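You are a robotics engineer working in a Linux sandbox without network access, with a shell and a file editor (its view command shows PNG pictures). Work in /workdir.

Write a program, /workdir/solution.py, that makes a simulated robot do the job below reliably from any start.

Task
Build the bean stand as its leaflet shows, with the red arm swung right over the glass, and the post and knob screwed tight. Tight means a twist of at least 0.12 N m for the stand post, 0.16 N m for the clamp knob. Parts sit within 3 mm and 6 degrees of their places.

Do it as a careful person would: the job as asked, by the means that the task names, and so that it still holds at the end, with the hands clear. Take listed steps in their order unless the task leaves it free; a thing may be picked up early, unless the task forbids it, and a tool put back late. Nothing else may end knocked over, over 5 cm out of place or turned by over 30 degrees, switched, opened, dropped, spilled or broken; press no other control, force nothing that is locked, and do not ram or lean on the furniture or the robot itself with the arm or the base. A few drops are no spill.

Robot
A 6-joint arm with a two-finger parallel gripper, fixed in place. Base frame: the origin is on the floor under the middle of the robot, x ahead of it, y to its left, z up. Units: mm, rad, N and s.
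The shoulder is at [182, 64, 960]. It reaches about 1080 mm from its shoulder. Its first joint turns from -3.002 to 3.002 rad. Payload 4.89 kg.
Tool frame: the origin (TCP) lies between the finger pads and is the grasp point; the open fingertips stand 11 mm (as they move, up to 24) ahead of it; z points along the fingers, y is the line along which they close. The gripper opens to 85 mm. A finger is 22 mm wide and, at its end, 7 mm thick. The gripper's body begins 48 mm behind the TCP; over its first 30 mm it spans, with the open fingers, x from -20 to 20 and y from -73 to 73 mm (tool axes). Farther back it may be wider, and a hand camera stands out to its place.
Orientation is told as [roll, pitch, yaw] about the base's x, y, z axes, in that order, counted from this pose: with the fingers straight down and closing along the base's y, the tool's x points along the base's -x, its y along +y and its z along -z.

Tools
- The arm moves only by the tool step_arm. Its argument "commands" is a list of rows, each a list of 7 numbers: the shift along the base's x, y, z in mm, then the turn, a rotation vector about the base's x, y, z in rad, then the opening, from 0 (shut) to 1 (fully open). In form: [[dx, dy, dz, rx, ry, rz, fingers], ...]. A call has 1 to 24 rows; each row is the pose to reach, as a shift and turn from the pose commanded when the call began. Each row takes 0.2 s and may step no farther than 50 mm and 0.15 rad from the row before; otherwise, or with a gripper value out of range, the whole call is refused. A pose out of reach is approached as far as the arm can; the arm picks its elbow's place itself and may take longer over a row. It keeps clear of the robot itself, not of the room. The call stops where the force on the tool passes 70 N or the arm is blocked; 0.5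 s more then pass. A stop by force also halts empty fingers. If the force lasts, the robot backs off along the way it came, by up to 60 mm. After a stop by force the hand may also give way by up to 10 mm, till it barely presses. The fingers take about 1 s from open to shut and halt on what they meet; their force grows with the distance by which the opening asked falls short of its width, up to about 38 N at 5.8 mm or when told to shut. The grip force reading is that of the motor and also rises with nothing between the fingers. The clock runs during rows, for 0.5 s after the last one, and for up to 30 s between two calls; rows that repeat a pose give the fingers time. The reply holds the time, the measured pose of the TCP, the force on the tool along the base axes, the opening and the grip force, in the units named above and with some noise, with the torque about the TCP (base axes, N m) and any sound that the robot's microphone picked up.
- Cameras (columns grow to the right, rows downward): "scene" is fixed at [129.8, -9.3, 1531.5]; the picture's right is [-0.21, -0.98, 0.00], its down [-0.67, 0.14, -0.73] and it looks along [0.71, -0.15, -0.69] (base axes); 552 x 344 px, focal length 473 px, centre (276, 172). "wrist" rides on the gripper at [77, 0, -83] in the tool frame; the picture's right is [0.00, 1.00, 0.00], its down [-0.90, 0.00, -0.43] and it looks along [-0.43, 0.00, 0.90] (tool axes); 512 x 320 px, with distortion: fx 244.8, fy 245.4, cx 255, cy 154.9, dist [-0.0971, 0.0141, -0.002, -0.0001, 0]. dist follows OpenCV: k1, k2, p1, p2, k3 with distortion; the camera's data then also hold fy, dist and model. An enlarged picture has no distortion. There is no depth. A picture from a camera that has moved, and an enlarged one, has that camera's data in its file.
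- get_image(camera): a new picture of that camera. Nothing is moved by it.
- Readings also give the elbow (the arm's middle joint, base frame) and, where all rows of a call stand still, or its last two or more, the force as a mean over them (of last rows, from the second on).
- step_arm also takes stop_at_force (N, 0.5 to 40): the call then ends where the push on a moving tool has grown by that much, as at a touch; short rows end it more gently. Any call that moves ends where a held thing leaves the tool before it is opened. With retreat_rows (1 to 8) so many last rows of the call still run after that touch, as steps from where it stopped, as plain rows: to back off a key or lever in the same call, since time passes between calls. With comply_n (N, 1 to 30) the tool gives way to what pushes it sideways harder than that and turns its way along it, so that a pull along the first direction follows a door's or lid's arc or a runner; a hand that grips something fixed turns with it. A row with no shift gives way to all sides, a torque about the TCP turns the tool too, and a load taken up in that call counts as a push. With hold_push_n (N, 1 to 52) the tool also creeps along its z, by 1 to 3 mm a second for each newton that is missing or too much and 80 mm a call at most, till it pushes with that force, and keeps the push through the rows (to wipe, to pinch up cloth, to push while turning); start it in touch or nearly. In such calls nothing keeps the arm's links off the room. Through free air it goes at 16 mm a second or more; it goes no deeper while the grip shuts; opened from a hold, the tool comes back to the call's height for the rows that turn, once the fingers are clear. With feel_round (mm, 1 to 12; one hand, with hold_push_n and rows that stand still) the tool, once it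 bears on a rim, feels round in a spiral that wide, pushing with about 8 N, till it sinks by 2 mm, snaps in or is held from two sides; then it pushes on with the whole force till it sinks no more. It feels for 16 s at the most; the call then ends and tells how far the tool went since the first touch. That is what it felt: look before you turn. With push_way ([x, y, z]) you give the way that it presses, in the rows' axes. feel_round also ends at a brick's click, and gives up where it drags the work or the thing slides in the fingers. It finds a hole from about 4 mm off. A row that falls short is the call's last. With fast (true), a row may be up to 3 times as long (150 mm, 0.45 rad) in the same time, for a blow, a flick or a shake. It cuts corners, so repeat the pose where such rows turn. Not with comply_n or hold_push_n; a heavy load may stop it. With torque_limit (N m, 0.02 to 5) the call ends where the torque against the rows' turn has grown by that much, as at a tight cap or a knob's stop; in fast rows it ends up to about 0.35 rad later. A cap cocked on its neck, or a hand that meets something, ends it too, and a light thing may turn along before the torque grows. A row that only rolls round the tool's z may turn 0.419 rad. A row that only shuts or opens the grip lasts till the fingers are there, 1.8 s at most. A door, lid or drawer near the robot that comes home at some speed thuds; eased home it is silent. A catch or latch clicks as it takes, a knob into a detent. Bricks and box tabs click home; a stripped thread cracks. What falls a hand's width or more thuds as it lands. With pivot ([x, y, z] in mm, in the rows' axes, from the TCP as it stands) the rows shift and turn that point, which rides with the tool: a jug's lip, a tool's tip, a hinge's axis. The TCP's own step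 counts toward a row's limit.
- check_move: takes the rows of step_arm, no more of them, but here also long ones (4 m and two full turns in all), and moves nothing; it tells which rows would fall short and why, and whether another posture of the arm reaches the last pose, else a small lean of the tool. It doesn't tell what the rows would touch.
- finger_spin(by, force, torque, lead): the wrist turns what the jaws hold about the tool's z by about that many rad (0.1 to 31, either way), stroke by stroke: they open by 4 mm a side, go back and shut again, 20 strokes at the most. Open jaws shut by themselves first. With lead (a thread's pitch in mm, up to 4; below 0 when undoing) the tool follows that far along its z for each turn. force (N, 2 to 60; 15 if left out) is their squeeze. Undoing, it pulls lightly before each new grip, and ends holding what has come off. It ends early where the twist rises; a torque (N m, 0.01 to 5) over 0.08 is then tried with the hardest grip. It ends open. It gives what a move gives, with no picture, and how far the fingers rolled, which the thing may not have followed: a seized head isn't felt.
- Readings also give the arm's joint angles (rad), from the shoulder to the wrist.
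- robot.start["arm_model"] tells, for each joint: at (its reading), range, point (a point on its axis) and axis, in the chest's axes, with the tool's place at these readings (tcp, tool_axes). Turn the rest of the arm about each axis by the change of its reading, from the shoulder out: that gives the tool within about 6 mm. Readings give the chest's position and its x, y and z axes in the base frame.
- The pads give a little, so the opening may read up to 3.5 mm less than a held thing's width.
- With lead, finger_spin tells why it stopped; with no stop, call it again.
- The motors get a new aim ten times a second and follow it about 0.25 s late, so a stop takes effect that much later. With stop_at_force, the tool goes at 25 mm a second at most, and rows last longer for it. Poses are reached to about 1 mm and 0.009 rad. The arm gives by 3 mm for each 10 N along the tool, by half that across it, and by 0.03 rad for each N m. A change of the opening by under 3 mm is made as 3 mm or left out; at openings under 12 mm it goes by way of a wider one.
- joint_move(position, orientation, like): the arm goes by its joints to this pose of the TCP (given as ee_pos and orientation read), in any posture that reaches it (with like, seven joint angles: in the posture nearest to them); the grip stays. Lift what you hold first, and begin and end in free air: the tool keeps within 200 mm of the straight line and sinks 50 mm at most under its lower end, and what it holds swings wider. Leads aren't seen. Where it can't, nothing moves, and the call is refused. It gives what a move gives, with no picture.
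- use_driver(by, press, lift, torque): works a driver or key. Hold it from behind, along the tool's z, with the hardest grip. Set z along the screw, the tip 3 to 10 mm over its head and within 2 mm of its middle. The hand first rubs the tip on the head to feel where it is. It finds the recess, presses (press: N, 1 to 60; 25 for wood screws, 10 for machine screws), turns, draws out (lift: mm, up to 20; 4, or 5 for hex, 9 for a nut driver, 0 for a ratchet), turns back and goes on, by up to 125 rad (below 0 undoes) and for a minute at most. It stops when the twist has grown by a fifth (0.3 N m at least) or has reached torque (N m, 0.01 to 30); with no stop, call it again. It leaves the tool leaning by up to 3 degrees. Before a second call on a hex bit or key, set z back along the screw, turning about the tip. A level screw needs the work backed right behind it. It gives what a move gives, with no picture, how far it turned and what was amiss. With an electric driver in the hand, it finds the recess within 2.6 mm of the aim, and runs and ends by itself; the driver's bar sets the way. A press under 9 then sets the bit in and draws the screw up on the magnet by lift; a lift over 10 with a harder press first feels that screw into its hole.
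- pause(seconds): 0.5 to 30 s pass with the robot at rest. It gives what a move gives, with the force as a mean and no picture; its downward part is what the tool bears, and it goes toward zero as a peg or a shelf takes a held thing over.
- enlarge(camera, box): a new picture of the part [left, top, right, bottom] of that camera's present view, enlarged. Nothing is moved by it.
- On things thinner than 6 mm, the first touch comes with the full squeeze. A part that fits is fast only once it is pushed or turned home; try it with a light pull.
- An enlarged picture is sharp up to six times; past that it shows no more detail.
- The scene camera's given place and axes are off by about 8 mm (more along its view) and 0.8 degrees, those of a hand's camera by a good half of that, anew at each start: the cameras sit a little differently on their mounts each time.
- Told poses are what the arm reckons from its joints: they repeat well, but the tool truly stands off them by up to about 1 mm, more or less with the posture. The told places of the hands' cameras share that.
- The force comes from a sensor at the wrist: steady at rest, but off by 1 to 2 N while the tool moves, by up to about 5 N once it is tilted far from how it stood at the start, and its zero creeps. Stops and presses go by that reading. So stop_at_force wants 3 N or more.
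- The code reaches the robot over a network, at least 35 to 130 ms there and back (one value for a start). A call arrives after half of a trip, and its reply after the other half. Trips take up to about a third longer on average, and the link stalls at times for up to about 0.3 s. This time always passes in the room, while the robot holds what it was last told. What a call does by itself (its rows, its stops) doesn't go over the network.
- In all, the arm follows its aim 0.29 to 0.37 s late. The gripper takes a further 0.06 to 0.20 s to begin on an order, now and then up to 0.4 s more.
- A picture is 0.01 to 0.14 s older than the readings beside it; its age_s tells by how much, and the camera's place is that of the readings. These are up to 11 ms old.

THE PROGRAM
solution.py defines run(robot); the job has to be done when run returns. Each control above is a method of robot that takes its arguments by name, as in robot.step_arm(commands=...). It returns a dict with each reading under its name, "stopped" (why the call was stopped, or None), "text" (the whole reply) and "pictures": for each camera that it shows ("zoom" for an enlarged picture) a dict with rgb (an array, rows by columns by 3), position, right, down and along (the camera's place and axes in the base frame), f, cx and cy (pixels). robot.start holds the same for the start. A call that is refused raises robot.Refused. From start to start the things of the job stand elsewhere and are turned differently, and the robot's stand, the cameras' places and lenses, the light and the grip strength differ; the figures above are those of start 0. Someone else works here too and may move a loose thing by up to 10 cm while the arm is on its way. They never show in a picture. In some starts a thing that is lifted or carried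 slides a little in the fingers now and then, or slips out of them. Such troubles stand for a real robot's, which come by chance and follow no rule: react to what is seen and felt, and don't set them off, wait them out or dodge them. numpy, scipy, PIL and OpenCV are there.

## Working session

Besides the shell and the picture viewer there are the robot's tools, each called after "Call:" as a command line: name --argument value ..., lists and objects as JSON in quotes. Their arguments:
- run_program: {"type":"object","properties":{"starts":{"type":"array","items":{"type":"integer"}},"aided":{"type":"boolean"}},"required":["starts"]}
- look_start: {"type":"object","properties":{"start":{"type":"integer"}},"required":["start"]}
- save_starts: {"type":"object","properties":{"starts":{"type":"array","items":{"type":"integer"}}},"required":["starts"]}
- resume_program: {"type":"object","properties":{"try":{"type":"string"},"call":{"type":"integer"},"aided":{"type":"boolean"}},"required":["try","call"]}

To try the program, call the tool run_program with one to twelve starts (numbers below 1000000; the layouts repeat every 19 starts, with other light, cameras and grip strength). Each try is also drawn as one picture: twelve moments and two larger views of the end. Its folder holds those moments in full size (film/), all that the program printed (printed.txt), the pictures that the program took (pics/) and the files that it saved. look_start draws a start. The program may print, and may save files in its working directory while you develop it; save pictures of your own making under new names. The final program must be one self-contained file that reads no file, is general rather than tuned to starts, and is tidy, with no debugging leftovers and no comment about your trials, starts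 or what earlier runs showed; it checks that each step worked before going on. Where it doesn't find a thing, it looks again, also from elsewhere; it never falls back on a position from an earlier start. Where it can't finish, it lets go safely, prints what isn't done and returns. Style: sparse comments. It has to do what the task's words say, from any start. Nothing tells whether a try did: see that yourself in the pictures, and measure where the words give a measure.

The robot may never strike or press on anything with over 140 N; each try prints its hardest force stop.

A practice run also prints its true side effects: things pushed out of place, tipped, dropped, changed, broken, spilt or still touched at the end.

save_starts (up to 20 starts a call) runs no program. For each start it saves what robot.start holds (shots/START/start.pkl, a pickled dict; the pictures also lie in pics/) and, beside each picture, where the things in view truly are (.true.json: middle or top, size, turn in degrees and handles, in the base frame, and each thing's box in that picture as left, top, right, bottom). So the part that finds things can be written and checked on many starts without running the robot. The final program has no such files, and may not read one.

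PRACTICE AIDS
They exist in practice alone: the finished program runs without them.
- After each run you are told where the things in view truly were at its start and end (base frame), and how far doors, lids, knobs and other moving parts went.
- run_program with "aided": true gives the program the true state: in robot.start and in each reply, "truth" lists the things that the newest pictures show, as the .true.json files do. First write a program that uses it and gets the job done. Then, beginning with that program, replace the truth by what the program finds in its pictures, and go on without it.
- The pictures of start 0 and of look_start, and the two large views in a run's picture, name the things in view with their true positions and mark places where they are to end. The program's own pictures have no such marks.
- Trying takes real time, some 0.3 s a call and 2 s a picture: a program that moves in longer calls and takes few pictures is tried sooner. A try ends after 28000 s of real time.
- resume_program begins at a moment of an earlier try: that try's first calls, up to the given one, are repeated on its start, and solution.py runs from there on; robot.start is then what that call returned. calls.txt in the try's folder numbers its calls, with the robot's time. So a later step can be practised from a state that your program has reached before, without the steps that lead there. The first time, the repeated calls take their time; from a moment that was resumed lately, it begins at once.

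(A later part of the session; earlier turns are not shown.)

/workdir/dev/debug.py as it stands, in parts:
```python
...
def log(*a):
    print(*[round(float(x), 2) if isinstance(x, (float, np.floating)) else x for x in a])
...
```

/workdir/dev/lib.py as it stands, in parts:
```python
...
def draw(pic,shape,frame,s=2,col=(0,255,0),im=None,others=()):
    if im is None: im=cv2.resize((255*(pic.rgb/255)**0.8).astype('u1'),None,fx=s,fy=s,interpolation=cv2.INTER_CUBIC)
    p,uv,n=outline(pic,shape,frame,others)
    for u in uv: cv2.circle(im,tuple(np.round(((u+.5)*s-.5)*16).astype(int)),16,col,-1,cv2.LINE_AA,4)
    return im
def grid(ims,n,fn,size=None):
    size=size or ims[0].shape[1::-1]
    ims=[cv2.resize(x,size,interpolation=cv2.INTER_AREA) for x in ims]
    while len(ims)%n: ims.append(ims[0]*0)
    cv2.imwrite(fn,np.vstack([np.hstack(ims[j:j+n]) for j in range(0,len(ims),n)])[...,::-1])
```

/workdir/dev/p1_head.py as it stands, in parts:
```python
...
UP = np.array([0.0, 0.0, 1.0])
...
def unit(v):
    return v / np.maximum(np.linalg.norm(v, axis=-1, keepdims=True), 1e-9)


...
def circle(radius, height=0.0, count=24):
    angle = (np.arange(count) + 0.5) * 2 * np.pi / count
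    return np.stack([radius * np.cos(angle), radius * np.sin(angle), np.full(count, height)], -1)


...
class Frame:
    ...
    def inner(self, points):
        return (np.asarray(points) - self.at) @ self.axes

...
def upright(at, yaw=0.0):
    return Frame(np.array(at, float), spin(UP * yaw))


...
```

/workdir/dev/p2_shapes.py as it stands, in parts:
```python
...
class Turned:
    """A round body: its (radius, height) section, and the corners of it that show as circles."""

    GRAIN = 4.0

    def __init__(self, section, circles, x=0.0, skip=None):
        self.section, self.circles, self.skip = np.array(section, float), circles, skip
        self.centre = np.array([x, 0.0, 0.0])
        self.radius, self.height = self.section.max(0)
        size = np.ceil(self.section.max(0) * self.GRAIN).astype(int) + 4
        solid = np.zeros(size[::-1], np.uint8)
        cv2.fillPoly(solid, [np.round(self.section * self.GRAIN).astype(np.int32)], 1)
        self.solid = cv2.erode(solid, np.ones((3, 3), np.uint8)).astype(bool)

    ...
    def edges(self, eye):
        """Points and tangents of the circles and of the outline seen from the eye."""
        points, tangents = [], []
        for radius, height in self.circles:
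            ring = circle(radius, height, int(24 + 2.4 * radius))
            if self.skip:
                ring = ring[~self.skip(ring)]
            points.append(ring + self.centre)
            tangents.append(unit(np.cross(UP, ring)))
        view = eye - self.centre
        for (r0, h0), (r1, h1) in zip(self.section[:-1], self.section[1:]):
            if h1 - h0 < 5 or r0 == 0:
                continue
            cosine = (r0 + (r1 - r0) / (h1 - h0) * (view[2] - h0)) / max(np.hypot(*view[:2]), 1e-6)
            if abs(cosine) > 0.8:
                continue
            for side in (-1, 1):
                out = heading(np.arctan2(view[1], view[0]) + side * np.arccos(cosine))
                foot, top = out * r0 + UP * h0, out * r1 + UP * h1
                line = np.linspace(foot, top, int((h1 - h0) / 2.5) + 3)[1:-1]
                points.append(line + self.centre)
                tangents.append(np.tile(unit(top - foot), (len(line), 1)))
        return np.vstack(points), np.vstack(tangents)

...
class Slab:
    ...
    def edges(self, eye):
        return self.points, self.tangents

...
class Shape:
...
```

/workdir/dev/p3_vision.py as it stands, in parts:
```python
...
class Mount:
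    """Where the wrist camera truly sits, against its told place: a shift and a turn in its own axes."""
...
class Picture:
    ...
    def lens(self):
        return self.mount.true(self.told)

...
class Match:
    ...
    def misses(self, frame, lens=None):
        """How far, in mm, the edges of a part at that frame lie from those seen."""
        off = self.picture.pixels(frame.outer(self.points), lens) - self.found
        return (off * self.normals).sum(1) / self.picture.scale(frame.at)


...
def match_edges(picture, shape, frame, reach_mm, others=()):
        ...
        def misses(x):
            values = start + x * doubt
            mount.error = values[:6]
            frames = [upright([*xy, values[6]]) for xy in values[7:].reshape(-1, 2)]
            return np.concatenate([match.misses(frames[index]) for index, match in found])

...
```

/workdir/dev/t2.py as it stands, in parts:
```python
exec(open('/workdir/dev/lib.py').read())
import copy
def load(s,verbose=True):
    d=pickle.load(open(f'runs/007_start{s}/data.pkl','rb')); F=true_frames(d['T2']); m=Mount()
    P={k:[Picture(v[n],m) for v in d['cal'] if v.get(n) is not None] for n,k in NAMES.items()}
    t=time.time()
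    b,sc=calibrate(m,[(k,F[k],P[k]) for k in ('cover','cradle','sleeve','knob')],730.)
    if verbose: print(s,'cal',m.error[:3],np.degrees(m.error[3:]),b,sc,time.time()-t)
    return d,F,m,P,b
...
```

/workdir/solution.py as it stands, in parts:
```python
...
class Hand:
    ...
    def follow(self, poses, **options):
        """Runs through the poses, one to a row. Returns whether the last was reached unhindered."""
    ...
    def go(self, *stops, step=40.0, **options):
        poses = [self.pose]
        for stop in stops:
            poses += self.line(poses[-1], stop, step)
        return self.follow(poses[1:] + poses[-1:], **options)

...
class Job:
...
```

Call:
run_program --starts '[5]' --aided true

```text
start 5: the program crashed; ended at 291 s after 131 calls; force stops 0; side effects: bs arm is still touched; picture: runs/008_start5/film.png
truly, at the start (base frame, mm): stand base middle [843.0, 71.0, 741.0], turned -45.0 degrees; glass cradle middle [853.0, -135.0, 742.0], turned 78.0 degrees; measuring glass middle [923.0, -64.0, 763.0], turned 12.0 degrees; spacer sleeve middle [690.0, 62.0, 745.0], turned -139.0 degrees; swing arm middle [761.0, -46.0, 741.0], turned 158.0 degrees; bean hopper middle [613.0, 197.0, 772.0], turned 104.0 degrees; stopper rod middle [649.0, 140.0, 806.0], turned -45.0 degrees; hopper cover middle [697.0, -142.0, 742.0], turned -74.0 degrees; stand post middle [608.0, 99.0, 800.0], turned -45.0 degrees; clamp knob middle [631.0, -2.0, 741.0], turned 69.0 degrees; blue bulb adapter middle [458.0, 172.0, 777.0], turned -45.0 degrees; green bulb adapter middle [514.0, 228.0, 777.0], turned -45.0 degrees; red bulb middle [397.0, 233.0, 772.0], turned -45.0 degrees; blue bulb middle [453.0, 289.0, 772.0], turned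 -45.0 degrees; yellow bulb adapter middle [392.0, 350.0, 777.0], turned -45.0 degrees
truly, at the end (base frame, mm): stand base middle [843.0, 71.0, 741.0], turned -46.0 degrees; glass cradle middle [873.0, 39.0, 756.0], turned 155.0 degrees; measuring glass middle [872.0, 40.0, 781.0], turned 18.0 degrees; spacer sleeve middle [805.0, 111.0, 830.0], turned -109.0 degrees; swing arm middle [821.0, 93.0, 909.0], turned -46.0 degrees; bean hopper middle [613.0, 197.0, 772.0], turned 104.0 degrees; stopper rod middle [649.0, 140.0, 806.0], turned -45.0 degrees; hopper cover middle [697.0, -142.0, 742.0], turned -74.0 degrees; stand post middle [805.0, 111.0, 810.0], turned -56.0 degrees; clamp knob middle [631.0, -2.0, 741.0], turned 69.0 degrees; bean stand leaflet middle [938.0, 228.0, 863.0], turned -43.0 degrees; green bulb adapter middle [514.0, 228.0, 777.0], turned -45.0 degrees; blue bulb adapter middle [458.0, 172.0, 777.0], turned -45.0 degrees; lens box middle [1022.0, -209.0, 739.0], turned 43.0 degrees; fuse box middle [955.0, -276.0, 739.0], turned 39.0 degrees
truly, parts that move: brown mailer left inner wall turns from 90 (shut) to 0 (open) degrees: 0 at the start, 0 to 0 on the way, 0 at the end; brown mailer left wall top turns from 90 (shut) to 0 (open) degrees: 0 at the start, 0 to 0 on the way, 0 at the end; brown mailer left front ear turns from 90 (shut) to 0 (open) degrees: -0 at the start, -0 to -0 on the way, -0 at the end; brown mailer left outer wall turns from 90 (shut) to 0 (open) degrees: -0 at the start, -0 to -0 on the way, -0 at the end; brown mailer left back ear turns from 90 (shut) to 0 (open) degrees: 0 at the start, 0 to 0 on the way, 0 at the end
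rientation: [0.002, -0.002, -0.154]
contact_force: [0.5, 0.0, 0.1]
mean force: [0.51, 0.1, 0.22]
moment: [0.01, 0.06, -0.01]
grip_width: 18.8
gripper_force: 0.1
joint angles: [-0.033, 0.752, 0.0, 1.286, 2.04, 1.569, 0.12]
elbow: [350.0, -3.1, 1269.9]
chest position: [0.1, -0.2, 959.9]
chest axes: [[1.0, 0.0, 0.0], [0.0, 1.0, 0.0], [0.0, 0.0, 1.0]]
fingers rolled: 4.485
strokes: 5
stopped: the twist at the wrist rose to the torque asked for [2.45 1.63 2.32]
  [24] measure post [804.36 109.65 745.72] 0.87
placed post [1.47 1.09 1.13] [-0.13  0.01] 0.0
  [25] measure sleeve [689.72  61.34 730.6 ] 0.97
  [26] measure sleeve [689.85  61.3  730.6 ] 0.96
at grasp sleeve [ 0.    0.23 -0.15] [ 0.08 -0.34 -0.16] [-0.38 -0.  ]
gripped [-0.03  0.14 -0.05] 21.6 34.0 [-0.03, 0.14, 0.78]
  [27] hold sleeve [689.26  61.02 730.98] 0.97 [-0.2  -0.02 -0.32] [-0.01 -0.41 -0.  ]
  [28] measure post [804.54 109.61 744.6 ] 0.91
  [29] hold sleeve [829.62 108.45 899.66] 0.97 [ 0.   -0.04 -0.05] [ 0.02 -0.11  0.  ]
  [30] hold sleeve [803.82 109.83 881.87] 0.98 [-0.1   0.01  0.09] [-0.01 -0.03 -0.  ]
over seat sleeve [-0.72  0.22 66.47] [-0.2   0.07]
  [31] hold sleeve [804.7  109.21 882.08] 0.98 [ 0.01  0.   -0.01] [-0. -0. -0.]
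over seat sleeve [ 0.16 -0.41 66.68] [-0.19  0.08]
inserted sleeve [ 0.68  0.24 -1.46] [-0.4, 0.4, 5.1] None None
  [32] measure sleeve [804.22 109.46 816.32] 0.93
placed sleeve [-0.32 -0.15  0.93] [-0.1   0.04] 0.0
  [33] measure arm [809.57 -67.86 730.6 ] 0.92
  [34] measure arm [809.5  -68.18 730.6 ] 0.9
at grasp arm [-0.07 -0.14  0.84] [0.09 0.09 0.92] [-0.4 -0. ]
gripped [-0.13  0.41 -0.16] 14.0 34.1 [0.48, 0.04, 0.66]
  [35] hold arm [808.95 -68.96 730.89] 0.99 [-0.13 -0.02 -0.32] [-0.   -0.01  0.  ]
  [36] measure post [802.47 109.18 744.6 ] 0.12
Traceback (most recent call last):
  File "solution.py", line 977, in run
    job.insert(name)
    ~~~~~~~~~~^^^^^^
  File "solution.py", line 889, in insert
    home = self.bring(name)
  File "solution.py", line 872, in bring
    self.frames[seat.on] = self.measure(seat.on, 4.0)
                           ~~~~~~~~~~~~^^^^^^^^^^^^^^
  File "solution.py", line 715, in measure
    raise Trouble(f"the {name} is not where it was expected")
<run_path>.Trouble: the post is not where it was expected
```

```bash
cd /workdir; cat runs/008_start5/printed.txt | cut -c1-260 | head -75; cat > dev/notes.py <<'E'
import sys,glob,cv2,numpy as np
d=sys.argv[1]; ids=[]
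for a in sys.argv[2:]:
    ids+=list(range(int(a.split('-')[0]),int(a.split('-')[-1])+1))
f=[x for i in ids for x in glob.glob(f'/workdir/runs/{d}/n{i:03d}_*.jpg')]
n=2 if len(f)<=4 else 3 if len(f)<=12 else 4
w={2:640,3:512,4:400}[n]
ims=[cv2.resize(cv2.imread(x),(w,w*5//8),interpolation=cv2.INTER_AREA) for x in f]
while len(ims)%n: ims.append(ims[0]*0)
cv2.imwrite('/workdir/v/a.png',np.vstack([np.hstack(ims[j:j+n]) for j in range(0,len(ims),n)]))
E
python3 dev/notes.py 008_start5 3 4 6 11 12 13 19-22 24 28 29 34-36
```

```text
calibrated [ 3.66 -3.62  2.76] [-0.03 -0.37  0.38] 730.6 0.1 [('sleeve', 2), ('cover', 10), ('cradle', 3)]
  [1] measure cradle [ 852.86 -136.83  730.6 ] 0.98
  [2] measure cradle [ 852.81 -137.29  730.6 ] 0.96
at grasp cradle [-0.25  0.02  0.47] [-0.06 -0.27  0.47] [-1.64 -0.  ]
gripped [-0.14  0.12 -0.43] 57.1 33.3 [0.43, 0.27, 0.71]
  [3] hold cradle [ 852.09 -137.09  730.55] 0.91 [ 0.56 -0.06 -0.14] [-0.07 -0.28 -0.  ]
  [4] measure base [803.46 108.29 730.6 ] 0.79
  [5] hold cradle [917.11  28.34 771.4 ] 0.91 [-0.   -0.06 -0.01] [-0.05 -0.11 -0.  ]
  [6] hold cradle [873.04  36.98 753.81] 0.92 [ 0.11  0.02 -0.09] [-0.03  0.07 -0.  ]
over seat cradle [-0.84 -0.31  9.21] [ 0.03 -0.14]
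  [7] hold cradle [874.42  37.55 753.91] 0.94 [ 0.01 -0.    0.01] [-0.02 -0.01 -0.  ]
over seat cradle [0.54 0.26 9.31] [ 0.01 -0.14]
inserted cradle [ 0.86  0.3  -0.19] [0.4, 0.8, 7.5] None None
  [8] measure cradle [873.94  37.24 745.11] 0.91
placed cradle [ 0.06 -0.05  0.51] [ 0.24 -0.23] 0.0
  [9] measure glass [922.56 -65.73 730.6 ] 0.44
  [10] measure glass [923.4  -65.85 730.6 ] 0.55
at grasp glass [-0.73 -0.45 -0.05] [ 0.34  0.33 -0.05] [-0.23 -0.  ]
gripped [ 0.77 -0.02  1.15] 54.3 31.8 [0.14, 0.43, 1.8]
  [11] hold glass [926.4  -67.21 731.04] 0.45 [-2.62 -0.25  0.49] [ 0.13 -1.83  0.  ]
  [12] measure cradle [874.29  37.45 744.6 ] 0.85
  [13] hold glass [917.65  31.79 790.03] 0.43 [-0.22 -0.06  0.17] [ 0.03 -0.1   0.  ]
  [14] hold glass [874.28  37.16 773.04] 0.44 [ 0.19  0.02 -0.25] [ 0.16 -0.03  0.01]
over seat glass [-0.02 -0.29 25.45] [-0.44  0.41]
  [15] hold glass [874.22  37.12 772.94] 0.45 [ 0.03 -0.04 -0.  ] [0.1  0.02 0.  ]
over seat glass [-0.07 -0.33 25.34] [-0.4   0.51]
inserted glass [ 1.28 -0.28  1.81] [0.8, 0.2, 0.9] None stopped in row 10: the force on the tool changed by as much as was asked; the commanded pose now lies on the row's line, as far along as the tool got
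  [16] measure glass [872.48  37.48 748.55] 0.55
placed glass [-1.81  0.03  0.95] [0.57 0.27] -0.0
  [17] measure post [607.82  98.12 734.6 ] 0.79
  [18] measure post [607.95  97.86 734.6 ] 0.7
at grasp post [ 0.68 -0.52  0.1 ] [0.48 0.18 0.1 ] [ 0.33 -0.  ]
gripped [-0.79  0.4   0.1 ] 12.0 33.7 [0.2, 0.08, 0.47]
  [19] hold post [607.46  97.4  735.61] 0.51 [-0.66  0.23 -0.74] [-0.08 -0.3  -0.  ]
  [20] measure base [802.9  108.56 730.6 ] 0.7
  [21] hold post [827.31 106.76 776.78] 0.83 [ 0.08  0.   -0.94] [-0.07 -0.37 -0.  ]
  [22] hold post [801.62 108.52 757.89] 0.78 [-0.   -0.   -0.09] [-0.01 -0.04 -0.  ]
over seat post [-1.27 -0.05 13.29] [ 0.02 -0.21]
  [23] hold post [803.25 109.22 757.91] 0.82 [ 0.01 -0.02 -0.04] [ 0.01 -0.01  0.  ]
over seat post [ 0.36  0.65 13.31] [ 0.03 -0.21]
inserted post [-0.07  0.39  5.62] [-2.0, 1.2, 1.6] None stopped in row 5: the force on the tool changed by as much as was asked; the commanded pose now lies on the row's line, as far along as the tool got
t: 190.8
ee_pos: [804.1, 108.7, 852.5]
orientation: [-0.002, -0.009, -2.653]
contact_force: [0.4, -0.2, 0.3]
mean force: [0.38, -0.21, 0.25]
moment: [0.03, 0.05, 0.0]
grip_width: 18.8
gripper_force: 0.1
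joint angles: [-0.033, 0.754, 0.0, 1.278, 2.023, 1.573, 2.62]
elbow: [350.9, -2.9, 1270.1]
chest position: [0.1, -0.2, 959.9]
chest axes: [[1.0, 0.0, 0.0], [0.0, 1.0, 0.0], [0.0, 0.0, 1.0]]
fingers rolled: 18.326
strokes: 7 [-0.14 -0.58  3.13]
t: 237.1
ee_pos: [804.5, 109.9, 851.7]
orientation: [0.002, -0.002, -0.154]
contact_force: [0.5, 0.0, 0.1]
mean force: [0.51, 0.1, 0.22]
moment: [0.01, 0.06, -0.01]
grip_width: 18.8
gripper_force: 0.1
joint angles: [-0.033, 0.752, 0.0, 1.286, 2.04, 1.569, 0.12]
elbow: [350.0, -3.1, 1269.9]
chest position: [0.1, -0.2, 959.9]
chest axes: [[1.0, 0.0, 0.0], [0.0, 1.0, 0.0], [0.0, 0.0, 1.0]]
fingers rolled: 4.485
strokes: 5
stopped: the twist at the wrist rose to the torque asked for [2.45 1.63 2.32]
  [24] measure post [804.36 109.65 745.72] 0.87
placed post [1.47 1.09 1.13] [-0.13  0.01] 0.0
  [25] measure sleeve [689.72  61.34 730.6 ] 0.97
  [26] measure sleeve [689.85  61.3  730.6 ] 0.96
at grasp sleeve [ 0.    0.23 -0.15] [ 0.08 -0.34 -0.16] [-0.38 -0.  ]
```

View /workdir/v/a.png

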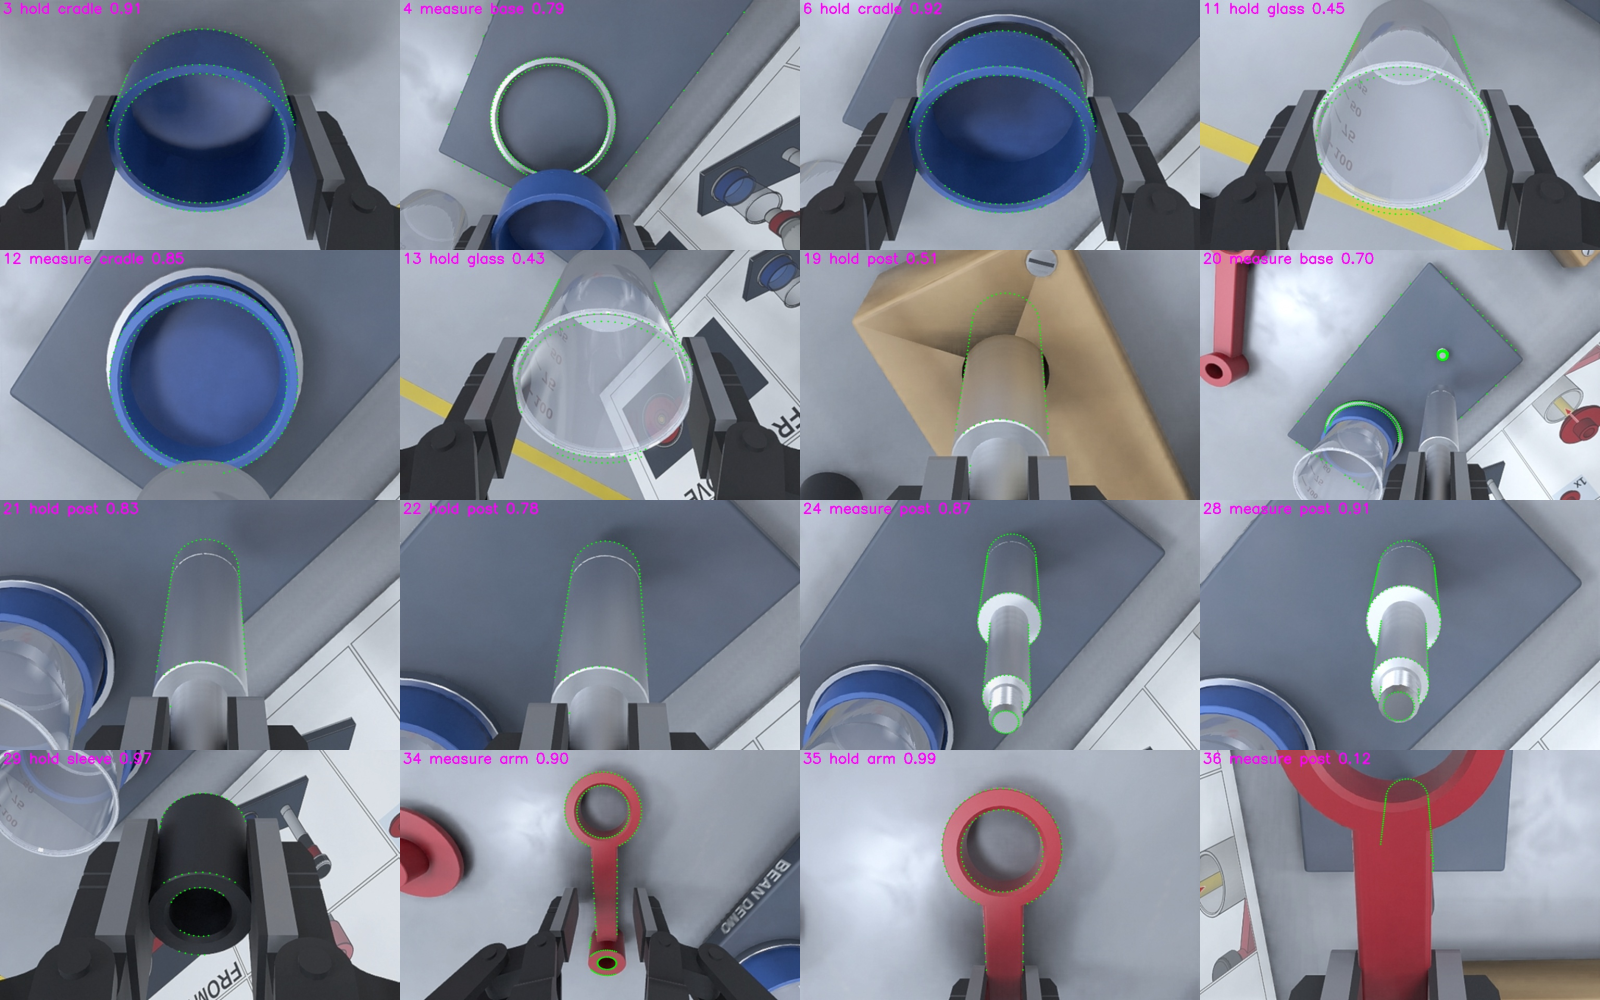

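```bash
cd /workdir; cat dev/p[0-9]_*.py dev/debug.py > solution.py; cat >> solution.py <<'E'
def run(robot):
    job=Job(robot); h=job.hand
    h.go([*h.pose[:2],1060,0,0]); h.go([780,0,1060,0,0]); h.go([780,0,900,0,0])
    def e(tag):
        m=h.measured; log(tag,m.at-h.aim.at,(Rotation.from_matrix(m.axes@h.aim.axes.T).as_rotvec()*1000).round(0))
    e('arrive')
    for i in range(3): h.follow([h.pose]*2); e('still')
    h.reading=robot.pause(seconds=2); e('pause')
    for d in (0.2,0.2,0.2,0.2,0.2,0.2,-0.2,-0.2,-0.2,-0.2,-0.2,-0.2,1,-1,1,-1,5,-5,5,-5):
        h.go(h.pose+[d,0,0,0,0]); e(f'x{d}')
    for d in (0.3,0.3,0.3,-0.3,-0.3,-0.3,2,-2,2,-2):
        h.go(h.pose+[0,d,0,0,0]); e(f'y{d}')
    for i in range(3):
        for d in (-5,-5,-5,15):
            h.go(h.pose+[0,0,d,0,0],step=4,stop_at_force=9); e(f'z{d}')
E
```

```text
(no output)
```

Call:
run_program --starts '[5]' --aided true

```text
start 5: the program ran to its end; ended at 63 s after 49 calls; force stops 0; side effects: none; picture: runs/009_start5/film.png
truly, at the start (base frame, mm): stand base middle [843.0, 71.0, 741.0], turned -45.0 degrees; glass cradle middle [853.0, -135.0, 742.0], turned 78.0 degrees; measuring glass middle [923.0, -64.0, 763.0], turned 12.0 degrees; spacer sleeve middle [690.0, 62.0, 745.0], turned -139.0 degrees; swing arm middle [761.0, -46.0, 741.0], turned 158.0 degrees; bean hopper middle [613.0, 197.0, 772.0], turned 104.0 degrees; stopper rod middle [649.0, 140.0, 806.0], turned -45.0 degrees; hopper cover middle [697.0, -142.0, 742.0], turned -74.0 degrees; stand post middle [608.0, 99.0, 800.0], turned -45.0 degrees; clamp knob middle [631.0, -2.0, 741.0], turned 69.0 degrees; blue bulb adapter middle [458.0, 172.0, 777.0], turned -45.0 degrees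; green bulb adapter middle [514.0, 228.0, 777.0], turned -45.0 degrees; red bulb middle [397.0, 233.0, 772.0], turned -45.0 degrees; blue bulb middle [453.0, 289.0, 772.0], turned -45.0 degrees; yellow bulb adapter middle [392.0, 350.0, 777.0], turned -45.0 degrees
truly, at the end (base frame, mm): stand base middle [843.0, 71.0, 741.0], turned -45.0 degrees; glass cradle middle [853.0, -135.0, 742.0], turned 78.0 degrees; measuring glass middle [923.0, -64.0, 763.0], turned 12.0 degrees; spacer sleeve middle [690.0, 62.0, 745.0], turned -139.0 degrees; swing arm middle [761.0, -46.0, 741.0], turned 158.0 degrees; bean hopper middle [613.0, 197.0, 772.0], turned 104.0 degrees; stopper rod middle [649.0, 140.0, 806.0], turned -45.0 degrees; hopper cover middle [697.0, -142.0, 742.0], turned -74.0 degrees; stand post middle [608.0, 99.0, 800.0], turned -45.0 degrees; clamp knob middle [631.0, -2.0, 741.0], turned 69.0 degrees; bean stand leaflet middle [938.0, 228.0, 863.0], turned -43.0 degrees; lens box middle [1022.0, -209.0, 739.0], turned 43.0 degrees; fuse box middle [955.0, -276.0, 739.0], turned 39.0 degrees; green bulb adapter middle [514.0, 228.0, 777.0], turned -45.0 degrees; blue bulb adapter middle [458.0, 172.0, 777.0], turned -45.0 degrees; brown mailer left inner wall middle [1017.0, -301.0, 731.0], turned to 0.0 degrees (shut 90.0, open 0.0)
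truly, parts that move: brown mailer left inner wall turns from 90 (shut) to 0 (open) degrees: 0 at the start, 0 to 0 on the way, 0 at the end
arrive [ 0.1  0.5 -0.1] [ 0.  0. -2.]
still [0.1 0.5 0.1] [ 0.  0. -2.]
still [0.1 0.5 0.1] [ 0.  0. -2.]
still [0.1 0.5 0.1] [ 0.  0. -2.]
pause [0.1 0.5 0.1] [ 0.  0. -2.]
x0.2 [-0.1  0.5  0.1] [ 0.  0. -2.]
x0.2 [-0.3  0.5  0.1] [ 0.  0. -2.]
x0.2 [-0.5  0.5  0.1] [ 0.  0. -2.]
x0.2 [ 0.3 -0.1  0. ] [ 0.  0. -2.]
x0.2 [ 0.1 -0.1  0. ] [ 0.  0. -2.]
x0.2 [-0.1 -0.1  0. ] [ 0.  0. -2.]
x-0.2 [ 0.1 -0.1  0. ] [ 0.  0. -2.]
x-0.2 [ 0.3 -0.1  0. ] [ 0.  0. -2.]
x-0.2 [ 0.5 -0.1  0. ] [ 0.  0. -2.]
x-0.2 [-0.2  0.4 -0.1] [ 0.  0. -2.]
x-0.2 [ 0.   0.3 -0.1] [ 0.  0. -2.]
x-0.2 [ 0.2  0.3 -0.1] [ 0.  0. -2.]
x1 [-0.1  0.1  0. ] [ 0.  0. -2.]
x-1 [0.3 0.5 0. ] [ 0.  0. -2.]
x1 [ 0.  -0.3 -0.2] [ 0.  0. -2.]
x-1 [ 0.1  0.4 -0.1] [ 0.  0. -2.]
x5 [-0.2  0.4  0.1] [ 0.  0. -2.]
x-5 [ 0.1  0.5 -0.3] [ 0.  0. -2.]
x5 [0.2 0.2 0.3] [ 0.  0. -2.]
x-5 [0.5 0.3 0.4] [-0. -1. -2.]
y0.3 [0.5 0.1 0.3] [ 0.  0. -2.]
y0.3 [ 0.5 -0.2  0.4] [ 0.  0. -2.]
y0.3 [-0.5  0.3  0.2] [ 0.  0. -2.]
y-0.3 [-0.5  0.6  0.1] [ 0.  0. -2.]
y-0.3 [-0.5  0.9  0.1] [ 0.  0. -2.]
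y-0.3 [0.3 0.6 0.2] [ 0.  0. -2.]
y2 [0.2 0.  0.2] [ 0.  0. -2.]
y-2 [0.3 0.6 0. ] [ 0.  0. -2.]
y2 [ 0.1 -0.1  0.1] [ 0.  0. -2.]
y-2 [ 0.2 -0.1  0.2] [ 0.  0. -2.]
z-5 [-0.1 -0.4  0.2] [ 0.  0. -2.]
z-5 [-0.1 -0.1  0.2] [ 0.  0. -2.]
z-5 [ 0.2 -0.2 -0.1] [ 0.  0. -2.]
z15 [-0.1  0.   0.7] [ 0.  0. -2.]
z-5 [-0.3 -0.2  0.3] [ 0.  0. -2.]
z-5 [-0.2  0.2  0.4] [ 0.  0. -2.]
z-5 [-0.1  0.2  0.4] [ 0.  0. -2.]
z15 [-0.3  0.1 -0.3] [ 0.  0. -2.]
z-5 [-0.5  0.2  0.5] [ 0.  0. -2.]
z-5 [-0.4  0.2  0.5] [ 0.  0. -2.]
z-5 [-0.4  0.2 -0.1] [ 0.  0. -2.]
z15 [ 0.2 -0.1 -0.2] [ 0.  0. -2.]
```

```bash
cd /workdir; cat >> dev/lib.py <<'E'
import json,os
def saved(run,mount,opening=85):
    out=[]
    for f in sorted(glob.glob(f'/workdir/runs/{run}/pics/*_zoom.json')+glob.glob(f'/workdir/runs/{run}/pics/*_wrist.json')):
        d=json.load(open(f)); d['rgb']=cv2.imread(f[:-4]+'png')[...,::-1]; out.append(Picture(d,mount,opening)); out[-1].file=os.path.basename(f)
    return out
E
python3 - <<'E'
s=open('dev/p2_shapes.py').read()
s=s.replace('''    """A round body: its (radius, height) section, and the corners of it that show as circles."""''','''    """A round body: its (radius, height) section, the corners that show as circles, and rolled rims."""''')
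s=s.replace('''circles, x=0.0, skip=None):
        self.section, self.circles, self.skip = np.array(section, float), circles, skip''','''circles, x=0.0, skip=None, beads=()):
        self.section, self.circles, self.skip, self.beads = np.array(section, float), circles, skip, beads''')
s=s.replace('''        view = eye - self.centre
''','''        view = eye - self.centre
        for radius, height, thickness in self.beads:
            ring = circle(radius, height, int(24 + 2.4 * radius))
            along = unit(np.cross(UP, ring))
            for side in (-0.5, 0.5):
                points.append(ring + self.centre + side * thickness * unit(np.cross(along, view - ring)))
                tangents.append(along)
''')
open('dev/p2_shapes.py','w').write(s)
E
cat > dev/t5.py <<'E'
exec(open('/workdir/dev/lib.py').read())
m=Mount(); m.error=np.r_[3.66,-3.62,2.76,np.radians([-0.03,-0.37,0.38])]
P=saved('008_start5',m)[1+15:]
def glass(r,h,t,rb,rt,ri,hi): return Shape(Turned([(0,0),(rb,0),(rt,63),(0,63)],[(ri,hi)],beads=[(r,h,t)]),clear=True)
ps=[P[8],P[9],P[10]]; ps[2].opening=54
x=np.array([922.6,-65.7,27.7,64.8,2.3,24,27.7,22.5,3.5])
for it in range(6):
    S=glass(*x[2:]); f=upright([x[0],x[1],730.6])
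    ms=[match_edges(p,S,f,1.2 if it<3 else 0.6) for p in ps[:2]]
    idx=[[np.argmin(np.linalg.norm(S.edges(f.inner(mm.picture.lens.at))[0]-q,axis=1)) for q in mm.points] for mm in ms]
    def res(y):
        S=glass(*y[2:]); f=upright([y[0],y[1],730.6]); o=[]
        for mm,ii in zip(ms,idx):
            mm.points=S.edges(f.inner(mm.picture.lens.at))[0][ii]; o.append(mm.misses(f)*mm.weights)
        return np.r_[np.concatenate(o),(y-x)*0.3]
    x=least_squares(res,x,loss='cauchy',f_scale=0.2).x; print(x)
S=glass(*x[2:]); f=upright([x[0],x[1],730.6])
grid([draw(p,S,f,2) for p in ps[:2]]+[cv2.resize(p.rgb.astype('u1'),None,fx=2,fy=2) for p in ps[:2]],2,'v/a.png',(820,512))
E
python3 dev/t5.py
```

```text
Traceback (most recent call last):
  File "/workdir/dev/t5.py", line 9, in <module>
    ms=[match_edges(p,S,f,1.2 if it<3 else 0.6) for p in ps[:2]]
        ~~~~~~~~~~~^^^^^^^^^^^^^^^^^^^^^^^^^^^^
  File "/workdir/dev/p3_vision.py", line 123, in match_edges
    raise Trouble("the part is out of view")
Trouble: the part is out of view
```

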